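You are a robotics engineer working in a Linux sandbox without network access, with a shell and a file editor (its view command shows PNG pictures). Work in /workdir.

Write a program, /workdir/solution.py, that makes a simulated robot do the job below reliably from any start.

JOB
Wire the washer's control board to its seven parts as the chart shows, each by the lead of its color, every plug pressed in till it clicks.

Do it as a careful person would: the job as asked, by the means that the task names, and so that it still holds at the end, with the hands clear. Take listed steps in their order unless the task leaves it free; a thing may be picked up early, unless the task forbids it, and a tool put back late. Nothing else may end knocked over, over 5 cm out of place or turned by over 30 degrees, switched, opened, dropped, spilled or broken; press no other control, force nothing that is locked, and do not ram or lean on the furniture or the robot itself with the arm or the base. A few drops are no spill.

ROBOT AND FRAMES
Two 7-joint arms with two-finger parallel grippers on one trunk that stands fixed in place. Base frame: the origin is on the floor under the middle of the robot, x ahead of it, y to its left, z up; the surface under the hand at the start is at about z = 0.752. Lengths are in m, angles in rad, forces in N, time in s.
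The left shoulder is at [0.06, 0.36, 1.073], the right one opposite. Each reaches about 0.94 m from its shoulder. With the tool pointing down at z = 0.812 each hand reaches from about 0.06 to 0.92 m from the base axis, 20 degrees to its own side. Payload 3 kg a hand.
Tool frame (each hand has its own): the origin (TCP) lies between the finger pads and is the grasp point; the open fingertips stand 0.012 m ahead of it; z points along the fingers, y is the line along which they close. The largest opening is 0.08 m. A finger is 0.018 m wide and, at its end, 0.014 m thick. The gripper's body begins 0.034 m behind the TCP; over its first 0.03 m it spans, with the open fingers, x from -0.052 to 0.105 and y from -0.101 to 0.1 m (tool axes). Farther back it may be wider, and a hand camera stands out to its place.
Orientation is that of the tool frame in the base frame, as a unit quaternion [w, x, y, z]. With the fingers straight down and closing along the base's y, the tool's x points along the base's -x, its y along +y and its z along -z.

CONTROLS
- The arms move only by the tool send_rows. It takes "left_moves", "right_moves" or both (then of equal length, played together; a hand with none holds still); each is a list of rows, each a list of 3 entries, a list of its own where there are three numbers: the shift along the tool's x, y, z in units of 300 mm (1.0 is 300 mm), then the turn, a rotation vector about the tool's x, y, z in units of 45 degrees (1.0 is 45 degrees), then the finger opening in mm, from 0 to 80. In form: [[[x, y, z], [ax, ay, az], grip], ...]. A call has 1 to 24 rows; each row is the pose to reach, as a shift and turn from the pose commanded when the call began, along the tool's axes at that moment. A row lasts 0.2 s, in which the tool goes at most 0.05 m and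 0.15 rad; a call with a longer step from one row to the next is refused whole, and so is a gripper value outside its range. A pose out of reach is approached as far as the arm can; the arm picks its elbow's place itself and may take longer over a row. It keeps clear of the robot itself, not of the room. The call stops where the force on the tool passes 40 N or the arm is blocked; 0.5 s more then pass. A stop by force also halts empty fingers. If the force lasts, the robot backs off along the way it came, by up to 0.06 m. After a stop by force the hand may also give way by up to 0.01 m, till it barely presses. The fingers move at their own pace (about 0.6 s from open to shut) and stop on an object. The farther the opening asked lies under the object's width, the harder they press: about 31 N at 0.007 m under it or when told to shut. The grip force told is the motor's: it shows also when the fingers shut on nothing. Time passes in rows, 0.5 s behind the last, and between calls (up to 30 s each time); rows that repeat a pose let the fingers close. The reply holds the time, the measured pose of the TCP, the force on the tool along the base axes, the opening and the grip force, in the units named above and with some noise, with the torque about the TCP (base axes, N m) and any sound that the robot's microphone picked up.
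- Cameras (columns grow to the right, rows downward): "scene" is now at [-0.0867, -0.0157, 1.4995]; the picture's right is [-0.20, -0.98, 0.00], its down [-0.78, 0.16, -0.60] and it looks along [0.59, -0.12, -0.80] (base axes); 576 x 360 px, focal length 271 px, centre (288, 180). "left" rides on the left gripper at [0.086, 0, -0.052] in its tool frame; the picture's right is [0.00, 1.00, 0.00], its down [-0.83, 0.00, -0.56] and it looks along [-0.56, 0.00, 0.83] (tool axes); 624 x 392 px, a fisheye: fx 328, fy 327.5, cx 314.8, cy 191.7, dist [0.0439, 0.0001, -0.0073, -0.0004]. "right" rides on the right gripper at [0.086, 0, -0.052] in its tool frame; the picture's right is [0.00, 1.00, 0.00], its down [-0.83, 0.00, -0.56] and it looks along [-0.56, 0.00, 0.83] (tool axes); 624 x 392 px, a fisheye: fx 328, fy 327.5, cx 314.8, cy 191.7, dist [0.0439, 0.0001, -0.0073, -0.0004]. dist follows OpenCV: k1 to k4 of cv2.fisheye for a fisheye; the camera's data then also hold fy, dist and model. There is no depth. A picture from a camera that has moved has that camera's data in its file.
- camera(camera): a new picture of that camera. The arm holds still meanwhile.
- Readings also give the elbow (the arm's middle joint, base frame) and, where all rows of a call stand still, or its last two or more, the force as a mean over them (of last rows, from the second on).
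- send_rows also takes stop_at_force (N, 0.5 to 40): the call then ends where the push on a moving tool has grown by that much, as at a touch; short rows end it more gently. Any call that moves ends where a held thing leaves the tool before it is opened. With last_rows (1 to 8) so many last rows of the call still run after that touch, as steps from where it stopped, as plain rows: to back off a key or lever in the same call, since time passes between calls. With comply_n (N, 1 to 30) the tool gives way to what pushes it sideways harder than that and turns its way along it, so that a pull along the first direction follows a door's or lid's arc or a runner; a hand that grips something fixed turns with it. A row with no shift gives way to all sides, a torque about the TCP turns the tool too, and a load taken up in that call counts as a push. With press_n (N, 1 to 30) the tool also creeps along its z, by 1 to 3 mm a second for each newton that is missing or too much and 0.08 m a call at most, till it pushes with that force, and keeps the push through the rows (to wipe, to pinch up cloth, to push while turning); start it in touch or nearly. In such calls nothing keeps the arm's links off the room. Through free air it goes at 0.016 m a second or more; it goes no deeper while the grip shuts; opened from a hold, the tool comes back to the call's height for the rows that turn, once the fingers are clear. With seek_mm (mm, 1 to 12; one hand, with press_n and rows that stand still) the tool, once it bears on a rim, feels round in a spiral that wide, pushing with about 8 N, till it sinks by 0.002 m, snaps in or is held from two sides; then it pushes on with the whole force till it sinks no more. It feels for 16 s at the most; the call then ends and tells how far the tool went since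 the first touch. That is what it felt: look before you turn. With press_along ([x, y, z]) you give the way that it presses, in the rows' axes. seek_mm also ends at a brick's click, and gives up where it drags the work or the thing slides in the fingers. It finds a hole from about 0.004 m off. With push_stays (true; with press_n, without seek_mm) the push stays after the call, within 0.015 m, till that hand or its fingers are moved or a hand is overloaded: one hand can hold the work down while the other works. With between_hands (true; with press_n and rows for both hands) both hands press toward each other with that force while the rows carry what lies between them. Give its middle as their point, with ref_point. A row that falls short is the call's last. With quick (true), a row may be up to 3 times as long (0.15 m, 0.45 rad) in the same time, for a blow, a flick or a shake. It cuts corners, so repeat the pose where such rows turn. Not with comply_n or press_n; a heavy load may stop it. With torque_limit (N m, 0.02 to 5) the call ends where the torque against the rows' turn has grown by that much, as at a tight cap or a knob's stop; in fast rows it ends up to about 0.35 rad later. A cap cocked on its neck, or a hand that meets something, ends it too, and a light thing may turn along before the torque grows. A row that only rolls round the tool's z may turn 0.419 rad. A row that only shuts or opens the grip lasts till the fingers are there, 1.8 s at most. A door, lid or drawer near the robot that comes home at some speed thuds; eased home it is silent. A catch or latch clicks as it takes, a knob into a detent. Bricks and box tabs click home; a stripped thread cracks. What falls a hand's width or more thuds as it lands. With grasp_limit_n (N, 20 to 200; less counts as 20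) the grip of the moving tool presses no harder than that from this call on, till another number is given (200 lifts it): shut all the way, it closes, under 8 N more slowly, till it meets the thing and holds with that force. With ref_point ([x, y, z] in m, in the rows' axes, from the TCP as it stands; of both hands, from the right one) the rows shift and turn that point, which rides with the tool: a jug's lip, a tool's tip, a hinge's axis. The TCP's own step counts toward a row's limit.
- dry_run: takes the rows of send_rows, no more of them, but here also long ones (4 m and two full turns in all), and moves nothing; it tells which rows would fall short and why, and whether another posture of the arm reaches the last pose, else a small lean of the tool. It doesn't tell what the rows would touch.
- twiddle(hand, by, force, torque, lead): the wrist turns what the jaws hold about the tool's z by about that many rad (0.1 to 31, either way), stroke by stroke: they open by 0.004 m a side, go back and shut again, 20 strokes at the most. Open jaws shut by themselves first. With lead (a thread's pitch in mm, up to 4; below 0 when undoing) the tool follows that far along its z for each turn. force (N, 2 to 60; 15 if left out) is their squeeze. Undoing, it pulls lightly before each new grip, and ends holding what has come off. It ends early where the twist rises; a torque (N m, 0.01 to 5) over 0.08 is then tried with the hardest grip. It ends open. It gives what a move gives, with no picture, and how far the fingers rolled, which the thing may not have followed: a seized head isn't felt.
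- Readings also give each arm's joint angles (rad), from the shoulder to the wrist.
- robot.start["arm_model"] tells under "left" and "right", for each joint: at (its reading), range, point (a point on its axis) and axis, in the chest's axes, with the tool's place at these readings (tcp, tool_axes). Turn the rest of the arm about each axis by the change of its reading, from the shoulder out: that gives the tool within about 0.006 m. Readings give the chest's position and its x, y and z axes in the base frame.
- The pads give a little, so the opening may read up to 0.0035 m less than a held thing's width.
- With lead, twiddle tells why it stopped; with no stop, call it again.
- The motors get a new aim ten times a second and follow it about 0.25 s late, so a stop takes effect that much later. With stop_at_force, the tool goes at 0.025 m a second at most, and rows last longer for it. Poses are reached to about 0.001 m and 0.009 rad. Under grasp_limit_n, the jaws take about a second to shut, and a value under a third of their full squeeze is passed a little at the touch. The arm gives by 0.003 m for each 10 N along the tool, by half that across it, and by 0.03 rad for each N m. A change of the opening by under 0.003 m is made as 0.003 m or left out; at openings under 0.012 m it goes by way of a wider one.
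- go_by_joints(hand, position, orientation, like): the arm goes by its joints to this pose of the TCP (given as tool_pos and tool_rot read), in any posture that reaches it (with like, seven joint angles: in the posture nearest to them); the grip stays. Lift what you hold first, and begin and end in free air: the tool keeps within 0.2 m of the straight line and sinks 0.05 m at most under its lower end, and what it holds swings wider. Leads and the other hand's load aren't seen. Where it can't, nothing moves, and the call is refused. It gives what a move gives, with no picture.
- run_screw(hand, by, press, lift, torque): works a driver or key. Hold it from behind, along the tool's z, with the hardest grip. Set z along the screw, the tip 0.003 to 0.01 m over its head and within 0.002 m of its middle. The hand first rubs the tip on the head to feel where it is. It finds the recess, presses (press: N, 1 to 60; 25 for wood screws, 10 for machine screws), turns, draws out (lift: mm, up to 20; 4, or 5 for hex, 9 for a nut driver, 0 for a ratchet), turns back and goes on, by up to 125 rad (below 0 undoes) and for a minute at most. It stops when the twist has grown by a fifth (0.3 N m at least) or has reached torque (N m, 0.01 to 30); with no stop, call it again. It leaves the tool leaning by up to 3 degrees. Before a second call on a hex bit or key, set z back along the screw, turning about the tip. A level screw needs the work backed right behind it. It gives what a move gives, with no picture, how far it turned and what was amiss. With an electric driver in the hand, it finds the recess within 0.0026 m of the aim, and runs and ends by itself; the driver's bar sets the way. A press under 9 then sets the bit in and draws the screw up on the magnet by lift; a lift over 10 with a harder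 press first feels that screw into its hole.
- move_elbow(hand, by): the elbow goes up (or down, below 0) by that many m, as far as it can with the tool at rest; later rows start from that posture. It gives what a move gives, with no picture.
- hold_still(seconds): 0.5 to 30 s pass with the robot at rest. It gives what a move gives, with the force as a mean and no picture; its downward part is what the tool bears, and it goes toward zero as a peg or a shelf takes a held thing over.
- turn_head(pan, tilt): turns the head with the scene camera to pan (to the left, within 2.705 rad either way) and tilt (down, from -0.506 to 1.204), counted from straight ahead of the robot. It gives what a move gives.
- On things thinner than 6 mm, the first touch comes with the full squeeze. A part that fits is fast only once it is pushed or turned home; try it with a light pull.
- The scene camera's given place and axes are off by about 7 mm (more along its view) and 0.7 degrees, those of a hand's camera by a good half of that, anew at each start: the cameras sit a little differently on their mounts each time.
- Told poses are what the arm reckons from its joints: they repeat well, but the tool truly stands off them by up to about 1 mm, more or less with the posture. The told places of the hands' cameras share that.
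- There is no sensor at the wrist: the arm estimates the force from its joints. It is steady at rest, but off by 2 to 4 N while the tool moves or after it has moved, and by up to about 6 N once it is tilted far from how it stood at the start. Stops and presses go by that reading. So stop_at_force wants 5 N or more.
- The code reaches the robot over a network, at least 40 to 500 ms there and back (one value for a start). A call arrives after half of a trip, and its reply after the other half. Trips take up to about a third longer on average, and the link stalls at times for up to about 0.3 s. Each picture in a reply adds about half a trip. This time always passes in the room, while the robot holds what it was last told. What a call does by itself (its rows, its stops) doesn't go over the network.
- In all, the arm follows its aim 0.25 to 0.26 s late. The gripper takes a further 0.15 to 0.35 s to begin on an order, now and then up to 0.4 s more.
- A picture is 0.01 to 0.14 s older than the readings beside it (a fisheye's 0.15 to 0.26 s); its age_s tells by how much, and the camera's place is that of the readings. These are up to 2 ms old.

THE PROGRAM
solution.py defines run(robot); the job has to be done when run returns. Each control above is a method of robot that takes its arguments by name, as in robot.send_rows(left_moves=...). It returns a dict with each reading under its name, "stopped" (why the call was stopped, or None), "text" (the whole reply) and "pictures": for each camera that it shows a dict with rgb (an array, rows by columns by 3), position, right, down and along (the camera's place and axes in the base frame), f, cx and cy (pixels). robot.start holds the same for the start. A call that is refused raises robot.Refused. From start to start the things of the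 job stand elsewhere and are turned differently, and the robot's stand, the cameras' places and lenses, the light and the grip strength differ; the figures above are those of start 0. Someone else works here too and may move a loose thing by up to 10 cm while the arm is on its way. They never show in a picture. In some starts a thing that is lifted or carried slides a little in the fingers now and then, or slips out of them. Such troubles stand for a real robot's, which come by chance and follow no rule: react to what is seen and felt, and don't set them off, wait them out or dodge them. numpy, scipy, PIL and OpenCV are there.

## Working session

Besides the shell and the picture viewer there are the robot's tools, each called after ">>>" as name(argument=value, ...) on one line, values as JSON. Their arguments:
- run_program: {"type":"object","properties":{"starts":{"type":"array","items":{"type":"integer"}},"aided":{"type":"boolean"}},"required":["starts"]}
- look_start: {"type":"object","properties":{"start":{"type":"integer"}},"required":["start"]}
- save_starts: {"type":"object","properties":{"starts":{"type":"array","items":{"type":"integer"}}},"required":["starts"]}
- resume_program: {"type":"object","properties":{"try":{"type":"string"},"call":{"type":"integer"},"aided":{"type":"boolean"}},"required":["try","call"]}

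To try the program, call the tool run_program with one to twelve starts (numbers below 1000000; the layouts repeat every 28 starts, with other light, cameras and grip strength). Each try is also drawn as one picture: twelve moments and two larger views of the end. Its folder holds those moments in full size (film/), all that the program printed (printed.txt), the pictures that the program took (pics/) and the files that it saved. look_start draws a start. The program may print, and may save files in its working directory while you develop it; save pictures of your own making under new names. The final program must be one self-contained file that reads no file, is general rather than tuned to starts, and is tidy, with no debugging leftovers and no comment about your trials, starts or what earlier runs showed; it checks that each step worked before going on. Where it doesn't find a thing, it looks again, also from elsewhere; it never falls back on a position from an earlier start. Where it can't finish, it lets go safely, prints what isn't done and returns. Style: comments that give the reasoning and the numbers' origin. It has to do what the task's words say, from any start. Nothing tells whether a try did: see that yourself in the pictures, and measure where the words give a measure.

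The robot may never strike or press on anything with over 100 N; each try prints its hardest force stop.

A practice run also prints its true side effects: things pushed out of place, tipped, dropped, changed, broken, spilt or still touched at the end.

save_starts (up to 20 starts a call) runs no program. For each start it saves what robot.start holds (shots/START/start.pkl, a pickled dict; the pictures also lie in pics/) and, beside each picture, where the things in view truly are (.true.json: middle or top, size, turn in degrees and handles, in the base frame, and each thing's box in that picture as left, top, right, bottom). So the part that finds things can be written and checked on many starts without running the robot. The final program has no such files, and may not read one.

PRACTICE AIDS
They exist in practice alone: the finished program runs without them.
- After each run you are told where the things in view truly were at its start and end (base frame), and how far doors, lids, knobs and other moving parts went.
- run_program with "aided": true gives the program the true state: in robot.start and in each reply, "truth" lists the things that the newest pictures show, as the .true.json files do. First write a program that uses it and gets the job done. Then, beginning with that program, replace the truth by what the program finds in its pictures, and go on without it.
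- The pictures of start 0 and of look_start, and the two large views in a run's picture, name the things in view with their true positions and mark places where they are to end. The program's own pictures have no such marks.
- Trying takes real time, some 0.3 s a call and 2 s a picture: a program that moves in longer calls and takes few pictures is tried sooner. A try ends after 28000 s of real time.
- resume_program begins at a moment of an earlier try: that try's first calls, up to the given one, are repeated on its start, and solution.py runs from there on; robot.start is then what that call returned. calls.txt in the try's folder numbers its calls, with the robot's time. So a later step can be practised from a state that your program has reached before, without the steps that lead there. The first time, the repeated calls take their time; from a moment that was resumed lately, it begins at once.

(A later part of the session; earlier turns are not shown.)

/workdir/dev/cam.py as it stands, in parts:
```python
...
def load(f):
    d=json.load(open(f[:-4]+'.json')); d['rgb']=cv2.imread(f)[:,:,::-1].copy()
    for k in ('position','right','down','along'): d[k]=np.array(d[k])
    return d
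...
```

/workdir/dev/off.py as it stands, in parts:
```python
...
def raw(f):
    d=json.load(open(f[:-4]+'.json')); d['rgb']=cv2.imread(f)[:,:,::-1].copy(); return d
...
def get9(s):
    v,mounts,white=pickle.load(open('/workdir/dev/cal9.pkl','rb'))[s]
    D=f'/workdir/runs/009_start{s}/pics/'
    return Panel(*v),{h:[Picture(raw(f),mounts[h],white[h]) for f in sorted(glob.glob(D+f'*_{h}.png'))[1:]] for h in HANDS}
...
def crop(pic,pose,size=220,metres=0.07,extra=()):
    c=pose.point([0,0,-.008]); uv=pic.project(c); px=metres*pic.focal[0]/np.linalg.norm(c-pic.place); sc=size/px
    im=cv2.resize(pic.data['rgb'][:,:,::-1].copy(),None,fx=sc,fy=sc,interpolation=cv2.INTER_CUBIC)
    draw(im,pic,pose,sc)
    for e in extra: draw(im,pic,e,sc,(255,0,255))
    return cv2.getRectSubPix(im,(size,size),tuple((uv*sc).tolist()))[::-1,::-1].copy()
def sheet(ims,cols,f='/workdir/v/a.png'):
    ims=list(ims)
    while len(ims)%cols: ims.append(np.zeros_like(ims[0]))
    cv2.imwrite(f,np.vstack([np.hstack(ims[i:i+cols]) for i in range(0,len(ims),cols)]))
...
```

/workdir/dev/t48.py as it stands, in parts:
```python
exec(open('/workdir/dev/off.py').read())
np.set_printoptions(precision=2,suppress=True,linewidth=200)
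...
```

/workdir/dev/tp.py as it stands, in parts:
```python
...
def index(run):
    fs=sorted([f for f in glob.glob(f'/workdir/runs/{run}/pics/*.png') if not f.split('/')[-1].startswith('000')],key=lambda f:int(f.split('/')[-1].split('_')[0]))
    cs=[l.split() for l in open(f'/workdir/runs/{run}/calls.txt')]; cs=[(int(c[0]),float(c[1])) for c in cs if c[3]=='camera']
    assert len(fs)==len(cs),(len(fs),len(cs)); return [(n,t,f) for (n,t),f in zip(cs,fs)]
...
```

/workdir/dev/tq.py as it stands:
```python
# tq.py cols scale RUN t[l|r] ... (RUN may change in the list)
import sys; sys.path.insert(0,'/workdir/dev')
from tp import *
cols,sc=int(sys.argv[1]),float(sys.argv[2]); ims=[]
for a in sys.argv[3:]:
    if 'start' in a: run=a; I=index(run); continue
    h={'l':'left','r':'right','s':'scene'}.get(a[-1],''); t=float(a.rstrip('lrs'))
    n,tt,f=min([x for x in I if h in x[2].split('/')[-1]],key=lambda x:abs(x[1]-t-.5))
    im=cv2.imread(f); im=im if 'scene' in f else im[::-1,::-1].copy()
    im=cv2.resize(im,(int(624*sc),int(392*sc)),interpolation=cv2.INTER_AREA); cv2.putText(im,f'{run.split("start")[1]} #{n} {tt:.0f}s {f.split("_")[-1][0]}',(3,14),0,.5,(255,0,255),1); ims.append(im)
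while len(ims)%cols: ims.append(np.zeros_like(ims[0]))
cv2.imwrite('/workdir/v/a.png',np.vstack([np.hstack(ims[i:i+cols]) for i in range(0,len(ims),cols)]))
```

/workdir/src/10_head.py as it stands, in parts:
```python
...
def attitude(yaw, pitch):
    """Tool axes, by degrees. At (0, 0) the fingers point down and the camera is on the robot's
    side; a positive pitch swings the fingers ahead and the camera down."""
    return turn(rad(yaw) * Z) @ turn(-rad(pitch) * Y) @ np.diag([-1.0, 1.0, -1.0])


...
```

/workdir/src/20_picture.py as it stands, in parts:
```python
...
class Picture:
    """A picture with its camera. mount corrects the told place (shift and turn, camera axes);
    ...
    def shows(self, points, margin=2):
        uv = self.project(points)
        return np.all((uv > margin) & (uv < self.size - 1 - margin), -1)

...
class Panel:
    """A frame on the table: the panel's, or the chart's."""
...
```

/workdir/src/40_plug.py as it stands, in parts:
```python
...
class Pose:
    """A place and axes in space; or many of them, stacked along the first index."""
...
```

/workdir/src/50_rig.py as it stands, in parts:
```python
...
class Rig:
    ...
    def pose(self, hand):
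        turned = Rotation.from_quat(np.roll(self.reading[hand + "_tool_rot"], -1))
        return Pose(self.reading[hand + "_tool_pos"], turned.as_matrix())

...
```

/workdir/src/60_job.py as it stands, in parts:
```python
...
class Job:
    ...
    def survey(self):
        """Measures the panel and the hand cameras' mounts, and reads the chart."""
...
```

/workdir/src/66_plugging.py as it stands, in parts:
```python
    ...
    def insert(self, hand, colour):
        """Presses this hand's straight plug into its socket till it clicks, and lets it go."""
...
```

View /workdir/v/a.png

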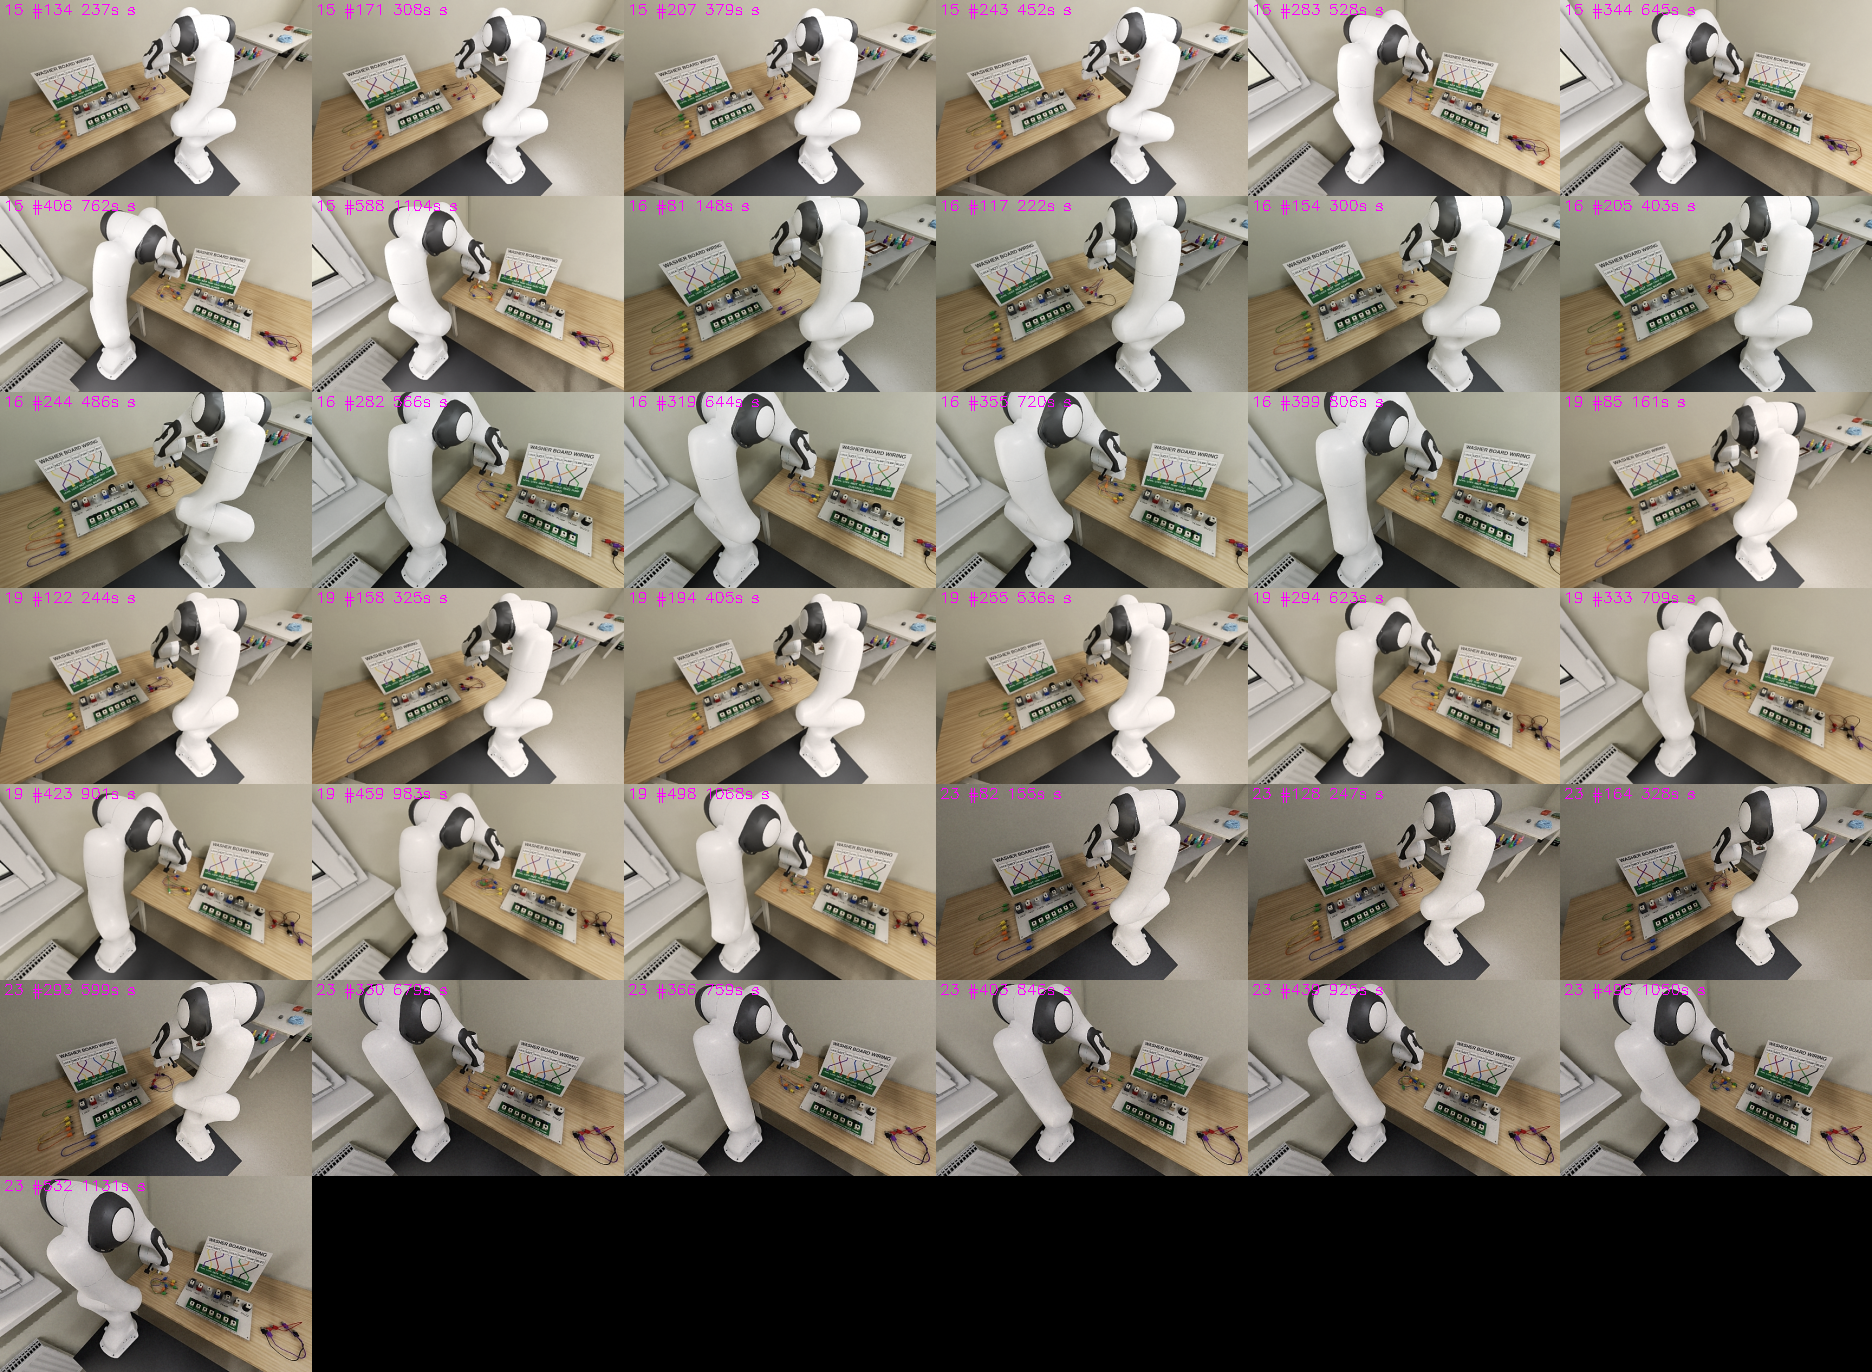

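```bash
cd /workdir; A=""; for s in 15 16 19 23; do A="$A 037_start$s $(grep -E 'LAID| lay_down' runs/037_start$s/log.txt | awk '/lay_down/{h=substr($4,1,1)} /LAID/{printf "%s%s ",$1,h}')"; done; python3 dev/tq.py 7 0.42 $A 037_start15 1070s; tail -40 runs/037_start15/log.txt | cut -c1-220
```

```text
 954.2 #493    cable 143 2062 (array([0.1035, 0.3761, 0.007 ]), array([-0.9875,  0.1579,  0.    ]), array([-0.0409, -0.2556, -0.9659]), 20)
 960.8 #496    send_rows ['l'] stopped: stopped in row 7 (left hand): TOUCH heard: None [ 1. -1.  2.] [ 1. -0.  0.] []
 960.8 #496    play left miss [ 0.2  0.8 22.7] [-0.002 -0.    -0.006]
 962.1 #497    send_rows ['l'] stopped: stopped in row 3 (left hand): TOUCH heard: None [-2.  1. -2.] [ 1. -0.  0.] []
 962.1 #497    play left miss [-0.3  0.9 22.7] [-0.002 -0.    -0.006]
 963.2 #498  TROUBLE in fetch : something lies in the fingers' way
 968.3 #500 fetch left blue True
 981.1 #508    cable 0 279 None
 991.3 #514    cable 102 2052 (array([0.104 , 0.3855, 0.007 ]), array([ 0.9897, -0.143 ,  0.    ]), array([ 0.,  0., -1.]), 20)
1001.9 #518    send_rows ['l'] stopped: stopped in row 8 (left hand): TOUCH heard: None [0. 0. 0.] [1. 1. 0.] []
1001.9 #518    play left miss [ 0.1  0.1 20.7] [-0.003  0.    -0.001]
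1003.0 #519    send_rows ['l'] stopped: stopped in row 3 (left hand): TOUCH heard: None [ 0. -1.  1.] [0. 1. 0.] []
1003.0 #519    play left miss [ 0.1  0.  20.6] [-0.003  0.    -0.001]
1004.4 #520  TROUBLE in fetch : something lies in the fingers' way
1010.0 #522 fetch left orange True
1011.1 #523    swing left off 0.4 dq 0.01 None
1012.3 #524    swing left off 0.4 dq 0.01 None
1013.4 #525    swing left off 0.5 dq 0.01 None
1026.3 #533    cable 0 146 None
1036.4 #539    cable 545 1447 (array([0.0386, 0.4168, 0.007 ]), array([-0.6849, -0.7286,  0.    ]), array([ 0.1886, -0.1773, -0.9659]), 20)
1038.8 #540    swing left off 0.2 dq 0.02 None
1039.9 #541    swing left off 0.3 dq 0.05 None
1053.7 #545    send_rows ['l'] stopped: stopped in row 15 (left hand): TOUCH heard: None [ 1. -1.  1.] [1. 1. 2.] []
1053.7 #545    play left miss [ 0.2 -0.3  6.8] [-0.003 -0.     0.004]
1054.9 #546    send_rows ['l'] stopped: stopped in row 3 (left hand): TOUCH heard: None [ 0. -1. -0.] [1. 1. 2.] []
1054.9 #546    play left miss [ 0.2 -0.3  6.8] [-0.003 -0.     0.004]
1056.1 #547    shut left 2.2
1069.9 #550 WIDTH 0.0022
1069.9 #550 lay_down left
1078.4 #553    swing left off 0.9 dq 0.02 None
1079.7 #554    swing left off 0.5 dq 0.09 None
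1080.6 #555    swing left off 0.2 dq 0.04 None
1081.8 #556    swing left off 1.1 dq 0.01 None
1087.5 #559    swing left off 0.4 dq 0.05 None
1088.4 #560    swing left off 0.5 dq 0.03 None
1089.6 #561    swing left off 0.6 dq 0.04 None
1090.7 #562    swing left off 0.5 dq 0.04 None
1091.8 #563    swing left off 0.4 dq 0.0 None
1092.8 #564    swing left off 0.5 dq 0.01 None
1103.6 #570 LAID 98
```

View /workdir/v/a.png

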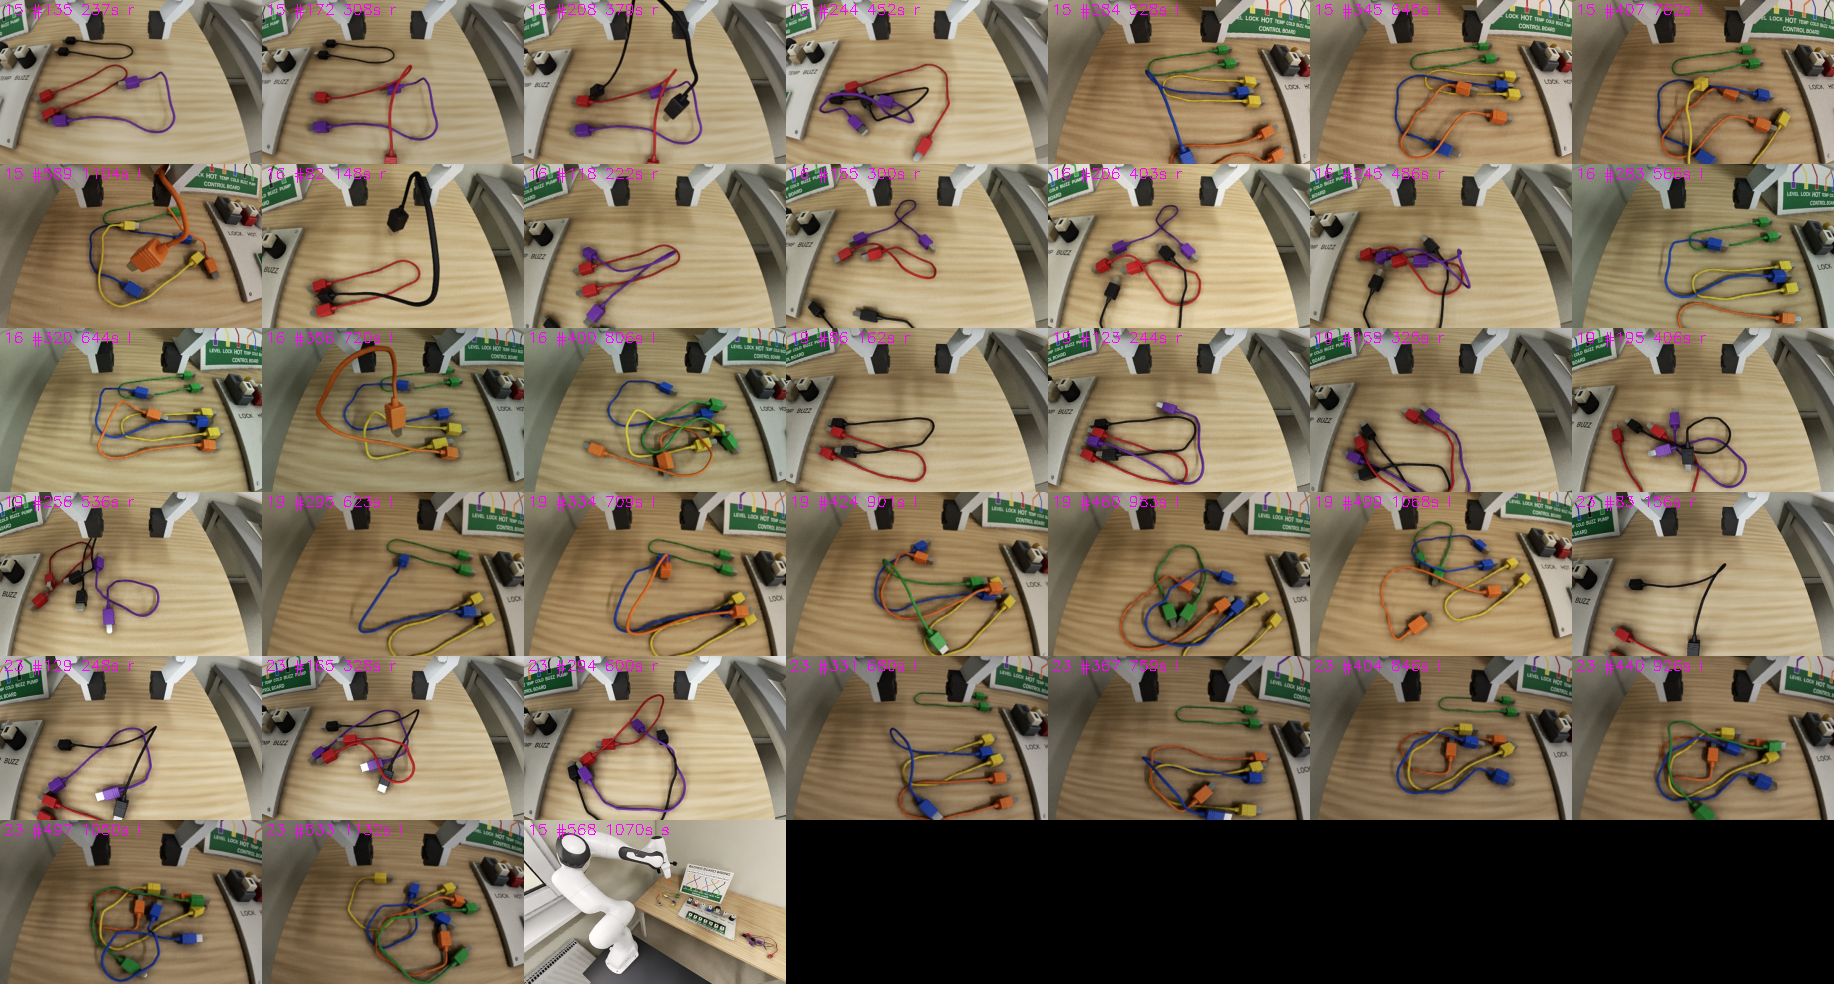

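```bash
cd /workdir; python3 dev/tq.py 3 1.0 037_start15 378.5r 1103.6l 037_start16 147.9r 719.5l 037_start19 535.7r 037_start23 154.9r
```

```text
(no output)
```

View /workdir/v/a.png

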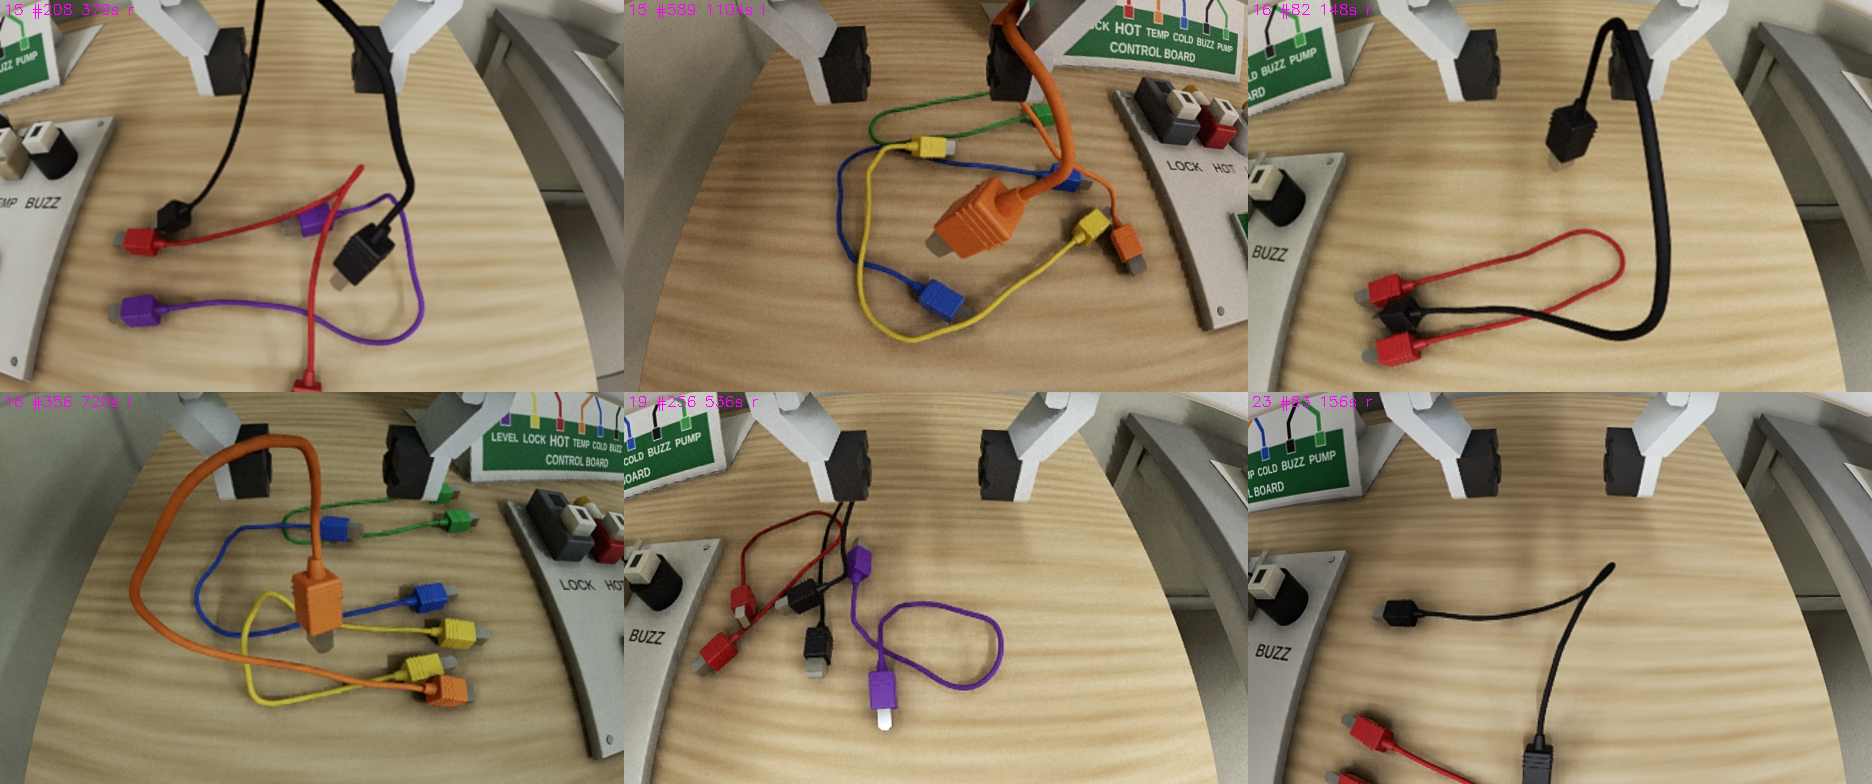

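```bash
cd /workdir; grep lying runs/037_start24/log.txt | head -3 | cut -c1-600; grep -h "lying" runs/029_start24/log.txt | head -5 | cut -c1-500; python3 dev/tq.py 2 1.0 037_start24 148l 347l 616l 813l 1230l 1236l; grep -n -A14 "insert right purple\|insert left purple" runs/037_start26/log.txt | grep -v swing | cut -c1-250
```

```text
 161.1 #86 lying ('left', 0.08, 0.33) [(0.0, 'orange', [0.428, 0.175, 4.698]), (0.0, 'orange', [0.386, 0.176, 4.716]), (0.0, 'yellow', [0.478, 0.164, 4.716]), (0.0, 'yellow', [0.52, 0.164, 4.713]), (0.0, 'green', [0.664, 0.111, 4.333]), (0.0, 'green', [0.703, 0.095, 4.343]), (0.0, 'blue', [0.308, 0.142, 4.624]), (0.76, 'blue', [0.35, 0.14, 4.629])]
 358.4 #198 lying ('left', 0.08, 0.33) [(0.0, 'yellow', [0.478, 0.165, 4.719]), (0.0, 'yellow', [0.52, 0.165, 4.724]), (0.0, 'blue', [0.35, 0.14, 4.627]), (0.0, 'blue', [0.308, 0.143, 4.622])]
 618.1 #344 lying ('left', 0.08, 0.33) [(0.0, 'blue', [0.35, 0.14, 4.632]), (0.0, 'blue', [0.309, 0.143, 4.638])]
  84.0 #53 lying ('left', 0.08, 0.33) [(0.0, 'orange', [0.386, 0.176, 4.687]), (0.0, 'orange', [0.428, 0.174, 4.714]), (0.0, 'yellow', [0.478, 0.165, 4.731]), (0.0, 'yellow', [0.521, 0.165, 4.724]), (0.0, 'green', [0.665, 0.111, 4.349]), (0.0, 'green', [0.704, 0.096, 4.34]), (0.0, 'blue', [0.309, 0.142, 4.635]), (0.93, 'blue', [0.351, 0.139, 4.647])]
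 259.4 #151 lying ('left', 0.08, 0.33) [(0.0, 'yellow', [0.478, 0.165, 4.711]), (0.0, 'yellow', [0.52, 0.164, 4.728]), (0.0, 'blue', [0.35, 0.14, 4.641]), (0.0, 'blue', [0.308, 0.143, 4.636])]
 716.2 #402 lying ('left', 0.08, 0.33) [(0.0, 'blue', [0.35, 0.141, 4.628]), (0.0, 'blue', [0.308, 0.143, 4.627])]
1062.7 #599 lying ('left', 0.08, 0.33) []
1077.8 #609 lying ('right', 0.08, -0.33) [(0.0, 'red', [0.501, -0.432, 1.568]), (0.0, 'red', [0.459, -0.432, 1.567]), (0.0, 'purple', [0.351, -0.421, 1.165]), (0.0, 'purple', [0.313, -0.403, 1.171]), (0.0, 'black', [0.576, -0.461, 1.703]), (0.0, 'black', [0.616, -0.455, 1.733])]
215: 953.2 #548 insert right purple
222- 972.7 #559    send_rows ['r'] stopped: stopped in row 18 (right hand): TOUCH heard: None [-2. -0. -0.] [-1. -1.  1.] []
223- 972.7 #559    play right miss [0.  0.1 5.6] [-0.006  0.     0.   ]
224- 980.6 #560    send_rows ['r'] stopped: stopped in row 8 (right hand): SANK heard: snap [-3. -1. -0.] [-2. -1.  2.] ['the right tool went since the first touch: [-0.0003, -0.0001, -0.0052]']
225- 985.0 #563 straighten left purple [0.6306 0.0952 0.9987]
228- 995.1 #570    fit straighten ['left45', 'right36'] 0.63 start [0.0108 0.0122 0.9076] -> [0.0108 0.0091 0.9641]
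229- 999.3 #573    shut right 7.2
--
232:1013.6 #581 insert left purple
233-1035.7 #590    send_rows ['l'] stopped: stopped in row 11 (left hand): TOUCH heard: None [-2. -0.  3.] [-3. -1.  1.] []
234-1035.7 #590    play left miss [ 0.6  1.1 18.9] [0.006 0.004 0.002]
235-1036.9 #591    send_rows ['l'] stopped: stopped in row 3 (left hand): TOUCH heard: None [-2. -1.  4.] [-3. -1.  1.] []
236-1036.9 #591    play left miss [ 0.8 -0.8 18.8] [0.004 0.004 0.002]
237-1038.5 #592  TROUBLE in insert : the plug did not click
238:1038.5 #592 insert left purple
239-1043.9 #596    send_rows ['l'] stopped: stopped in row 13 (left hand): TOUCH heard: None [-2.  0.  1.] [-2. -1.  0.] []
240-1043.9 #596    play left miss [-0.3 -0.2  5.4] [-0.004 -0.004 -0.006]
241-1045.2 #597    send_rows ['l'] stopped: stopped in row 3 (left hand): TOUCH heard: None [-2.  0.  1.] [-2. -1.  0.] []
242-1045.2 #597    play left miss [-0.3 -0.1  5.4] [-0.006 -0.004 -0.006]
243-1050.3 #601    send_rows ['l'] stopped: stopped in row 3 (left hand): TOUCH heard: None [-3. -0.  2.] [-2.  0.  1.] []
244-1050.3 #601    play left miss [-0.3 -0.3 15.6] [ 0.006  0.006 -0.006]
245-1051.5 #602    send_rows ['l'] stopped: stopped in row 3 (left hand): TOUCH heard: None [-3. -0.  2.] [-2. -0.  1.] []
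246-1051.5 #602    play left miss [-0.3 -0.3 15.5] [ 0.006  0.006 -0.006]
247-1056.0 #603    send_rows ['l'] stopped: stopped in row 8 (left hand): SANK heard: None [-2. -0.  2.] [-2. -0.  0.] ['the left tool went since the first touch: [0.0027, 0.0008, -0.0106]']
248-1058.2 #604    send_rows ['l'] stopped: None heard: snap [-2.  2. 29.] [-2. -0.  1.] []
249-1060.4 #605    send_rows ['l'] stopped: None heard: None [-2.  1.  1.] [-1. -0.  1.] []
250-1077.4 #616 lying ('right', 0.08, -0.33) [(0.0, 'black', [0.673, -0.294, 1.521]), (0.0, 'black', [0.715, -0.295, 1.55])]
251-1077.4 #616 plan ('black', array([ 0.6734, -0.2939,  1.5211]), array([0.006 , 0.0166, 0.7854])) dry runs 0
252-1077.4 #616 pick right black [ 0.6734 -0.2939  1.5211] [0.006  0.0166 0.7854]
```

View /workdir/v/a.png

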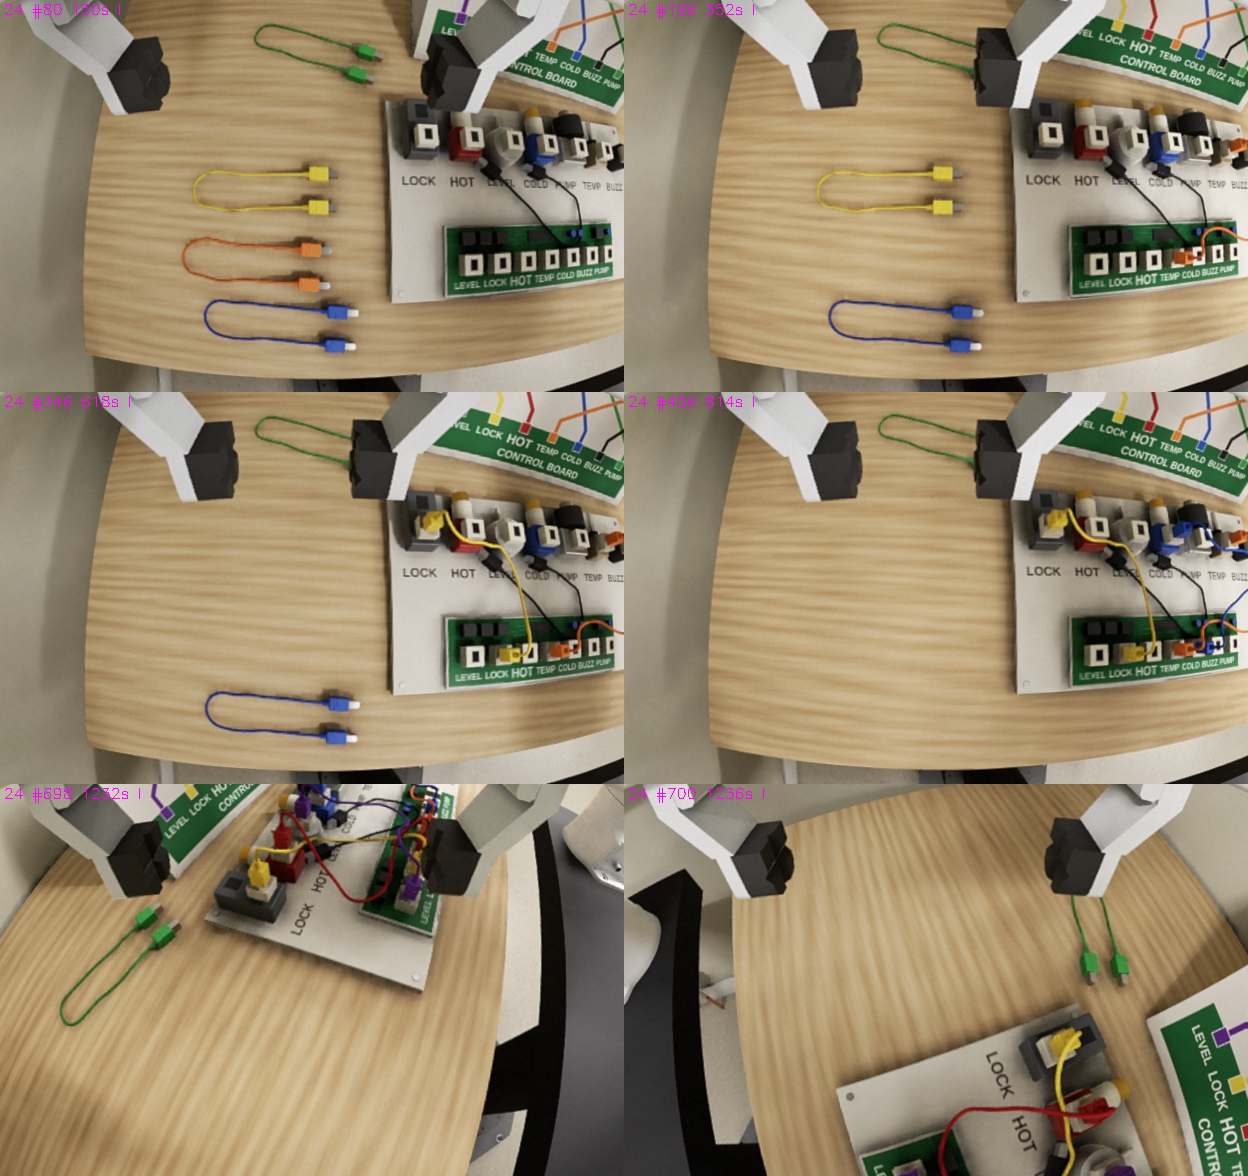

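```bash
cd /workdir; ls runs/037_start26 runs/037_start26/film; ls runs/037_start26/pics | tail -8; python3 - <<'E'
import glob,json
for f in sorted(glob.glob('/workdir/runs/037_start26/pics/*.true.json'))[-40:]:
    print(f[-22:],[t['centre'] for t in json.load(open(f))['things'] if t['name']=='purple plug'])
E
sed -n 250,400p runs/037_start26/log.txt | grep -v -E "swing|  fit|shut" | cut -c1-200
```

```text
runs/037_start26:
calls.pkl
calls.txt
film
film.png
fits.pkl
log.txt
pics
pics.pkl
printed.txt
solution.py
survey.pkl

runs/037_start26/film:
00_0s.png
01_44s.png
02_95s.png
03_152s.png
04_236s.png
05_372s.png
06_581s.png
07_719s.png
08_891s.png
09_1101s.png
10_1359s.png
11_1570s.png
911_right.json
911_right.png
944_left.json
944_left.png
952_right.json
952_right.png
956_scene.json
956_scene.png
1077.4 #616 lying ('right', 0.08, -0.33) [(0.0, 'black', [0.673, -0.294, 1.521]), (0.0, 'black', [0.715, -0.295, 1.55])]
1077.4 #616 plan ('black', array([ 0.6734, -0.2939,  1.5211]), array([0.006 , 0.0166, 0.7854])) dry runs 0
1077.4 #616 pick right black [ 0.6734 -0.2939  1.5211] [0.006  0.0166 0.7854]
1077.4 #616 take right black [ 0.6734 -0.2939  1.5211]
1100.8 #628 wire black
1100.8 #628 straighten right black [ 0.58   -0.2408  1.26  ]
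1121.9 #643 catch left black
1152.5 #662 insert right black
1164.6 #667    send_rows ['r'] stopped: stopped in row 15 (right hand): TOUCH heard: None [-3. -1. -0.] [-2.  0.  2.] []
1164.6 #667    play right miss [ 0.1 -0.3 10.3] [ 0.002 -0.     0.006]
1167.8 #668    send_rows ['r'] stopped: stopped in row 8 (right hand): SANK heard: snap [-3. -1. -0.] [-3.  0.  4.] ['the right tool went since the first touch: [0.0, 0.0, -0.009]']
1172.5 #671 straighten left black [ 0.6305 -0.2168  1.0183]
1202.8 #693 insert left black
1220.6 #701    send_rows ['l'] stopped: stopped in row 15 (left hand): TOUCH heard: None [-1. -1. -0.] [-1.  0.  2.] []
1220.6 #701    play left miss [ 0.1  0.2 10.8] [ 0.004 -0.004  0.002]
1223.9 #702    send_rows ['l'] stopped: stopped in row 8 (left hand): SANK heard: snap [-1. -3.  1.] [-1. -1.  2.] ['the left tool went since the first touch: [0.0, 0.0002, -0.0085]']
1238.5 #712 lying ('right', 0.08, -0.33) []
1238.5 #712 plan None dry runs 0
1241.4 #713 inspect
1259.7 #723 wire green
1261.7 #725 fetch right green True
1274.8 #733    cable 842 3962 (array([0.0857, 0.0611, 0.0669]), array([ 0.2366, -0.9716,  0.    ]), array([ 0.,  0., -1.]), 20)
1291.0 #739    send_rows ['r'] stopped: stopped in row 5 (right hand): TOUCH heard: None [-1. -1.  2.] [-1. -1.  1.] []
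1291.0 #739    play right miss [   1.4   -0.7 -287.8] [-0.002  0.002  0.004]
1292.4 #740    send_rows ['r'] stopped: stopped in row 4 (right hand): TOUCH heard: None [-2. -1.  1.] [-2. -1.  1.] []
1292.4 #740    play right miss [   1.3    0.4 -278.7] [-0.002 -0.     0.004]
1293.6 #741    send_rows ['r'] stopped: stopped in row 3 (right hand): TOUCH heard: None [-2. -1.  1.] [-3. -0. -0.] []
1293.6 #741    play right miss [   0.8   -0.1 -273.8] [-0.002 -0.     0.004]
1306.8 #744 lay_down right
1339.5 #761 lying ('left', 0.0, 0.2) []
1339.5 #761 plan None dry runs 0
1344.9 #764 lying ('right', 0.0, -0.2) [(0.0, 'green', [0.514, -0.305, 2.169]), (0.0, 'green', [0.609, -0.412, 5.398])]
1344.9 #764 plan ('green', array([ 0.5138, -0.3051,  2.1691]), array([0.006 , 0.0166, 0.7854])) dry runs 0
1344.9 #764 pick right green [ 0.5138 -0.3051  2.1691] [0.006  0.0166 0.7854]
1344.9 #764 take right green [ 0.5138 -0.3051  2.1691]
1366.4 #776 wire green
1366.4 #776 straighten right green [ 0.58   -0.2408  1.26  ]
1400.2 #797 catch left green
1413.8 #804  TROUBLE in catch : the hanging plug cannot be reached
1413.8 #804 catch left green
1427.4 #813  TROUBLE in catch : the hanging plug cannot be reached
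1441.5 #819 catch left green
1463.1 #831 insert right green
1478.9 #837    send_rows ['r'] stopped: stopped in row 14 (right hand): TOUCH heard: None [-3. -1. -1.] [-2. -2.  2.] []
1478.9 #837    play right miss [ 0.1 -0.5 14. ] [ 0.002 -0.006  0.002]
1482.2 #838    send_rows ['r'] stopped: stopped in row 8 (right hand): SANK heard: snap [-3. -2. -0.] [-1.  0.  2.] ['the right tool went since the first touch: [-0.0004, 0.0002, -0.0127]']
1486.9 #841 straighten left green [ 0.6305 -0.0928  1.0183]
1514.1 #857 insert left green
1531.5 #865    send_rows ['l'] stopped: stopped in row 14 (left hand): TOUCH heard: None [-2. -1.  1.] [-2. -1.  0.] []
1531.5 #865    play left miss [-0.6  0.3  9.8] [ 0.002 -0.    -0.006]
1534.8 #866    send_rows ['l'] stopped: stopped in row 8 (left hand): SANK heard: snap [-2. -2.  1.] [-1. -0.  1.] ['the left tool went since the first touch: [-0.0002, 0.0002, -0.0075]']
1548.6 #875 inspect
```

```bash
cd /workdir; cat > dev/t49.py <<'E'
exec(open('/workdir/dev/off.py').read())
sys.path.insert(0,'/workdir/dev')
from tp import index
run=sys.argv[1]; S=pickle.load(open(f'runs/{run}/survey.pkl','rb')); P=Panel(*S['panel']); pose=Pose(P.sockets[int(sys.argv[2])],attitude(P.yaw,0)); ims=[]
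for n,t,f in index(run):
    h='left' if 'left' in f else 'right' if 'right' in f else None
    if h and t>float(sys.argv[3]):
        p=Picture(raw(f),S['mount'][h])
        if p.shows(pose.place,30) and np.linalg.norm(p.place-pose.place)<.36:
            im=crop(p,pose,260,.06); cv2.putText(im,f'{t:.0f}{h[0]}',(3,14),0,.5,(255,0,255),1); ims.append(im)
print(len(ims)); sheet(ims[:28],7)
E
python3 dev/t49.py 037_start26 9 981
```

```text
7
```

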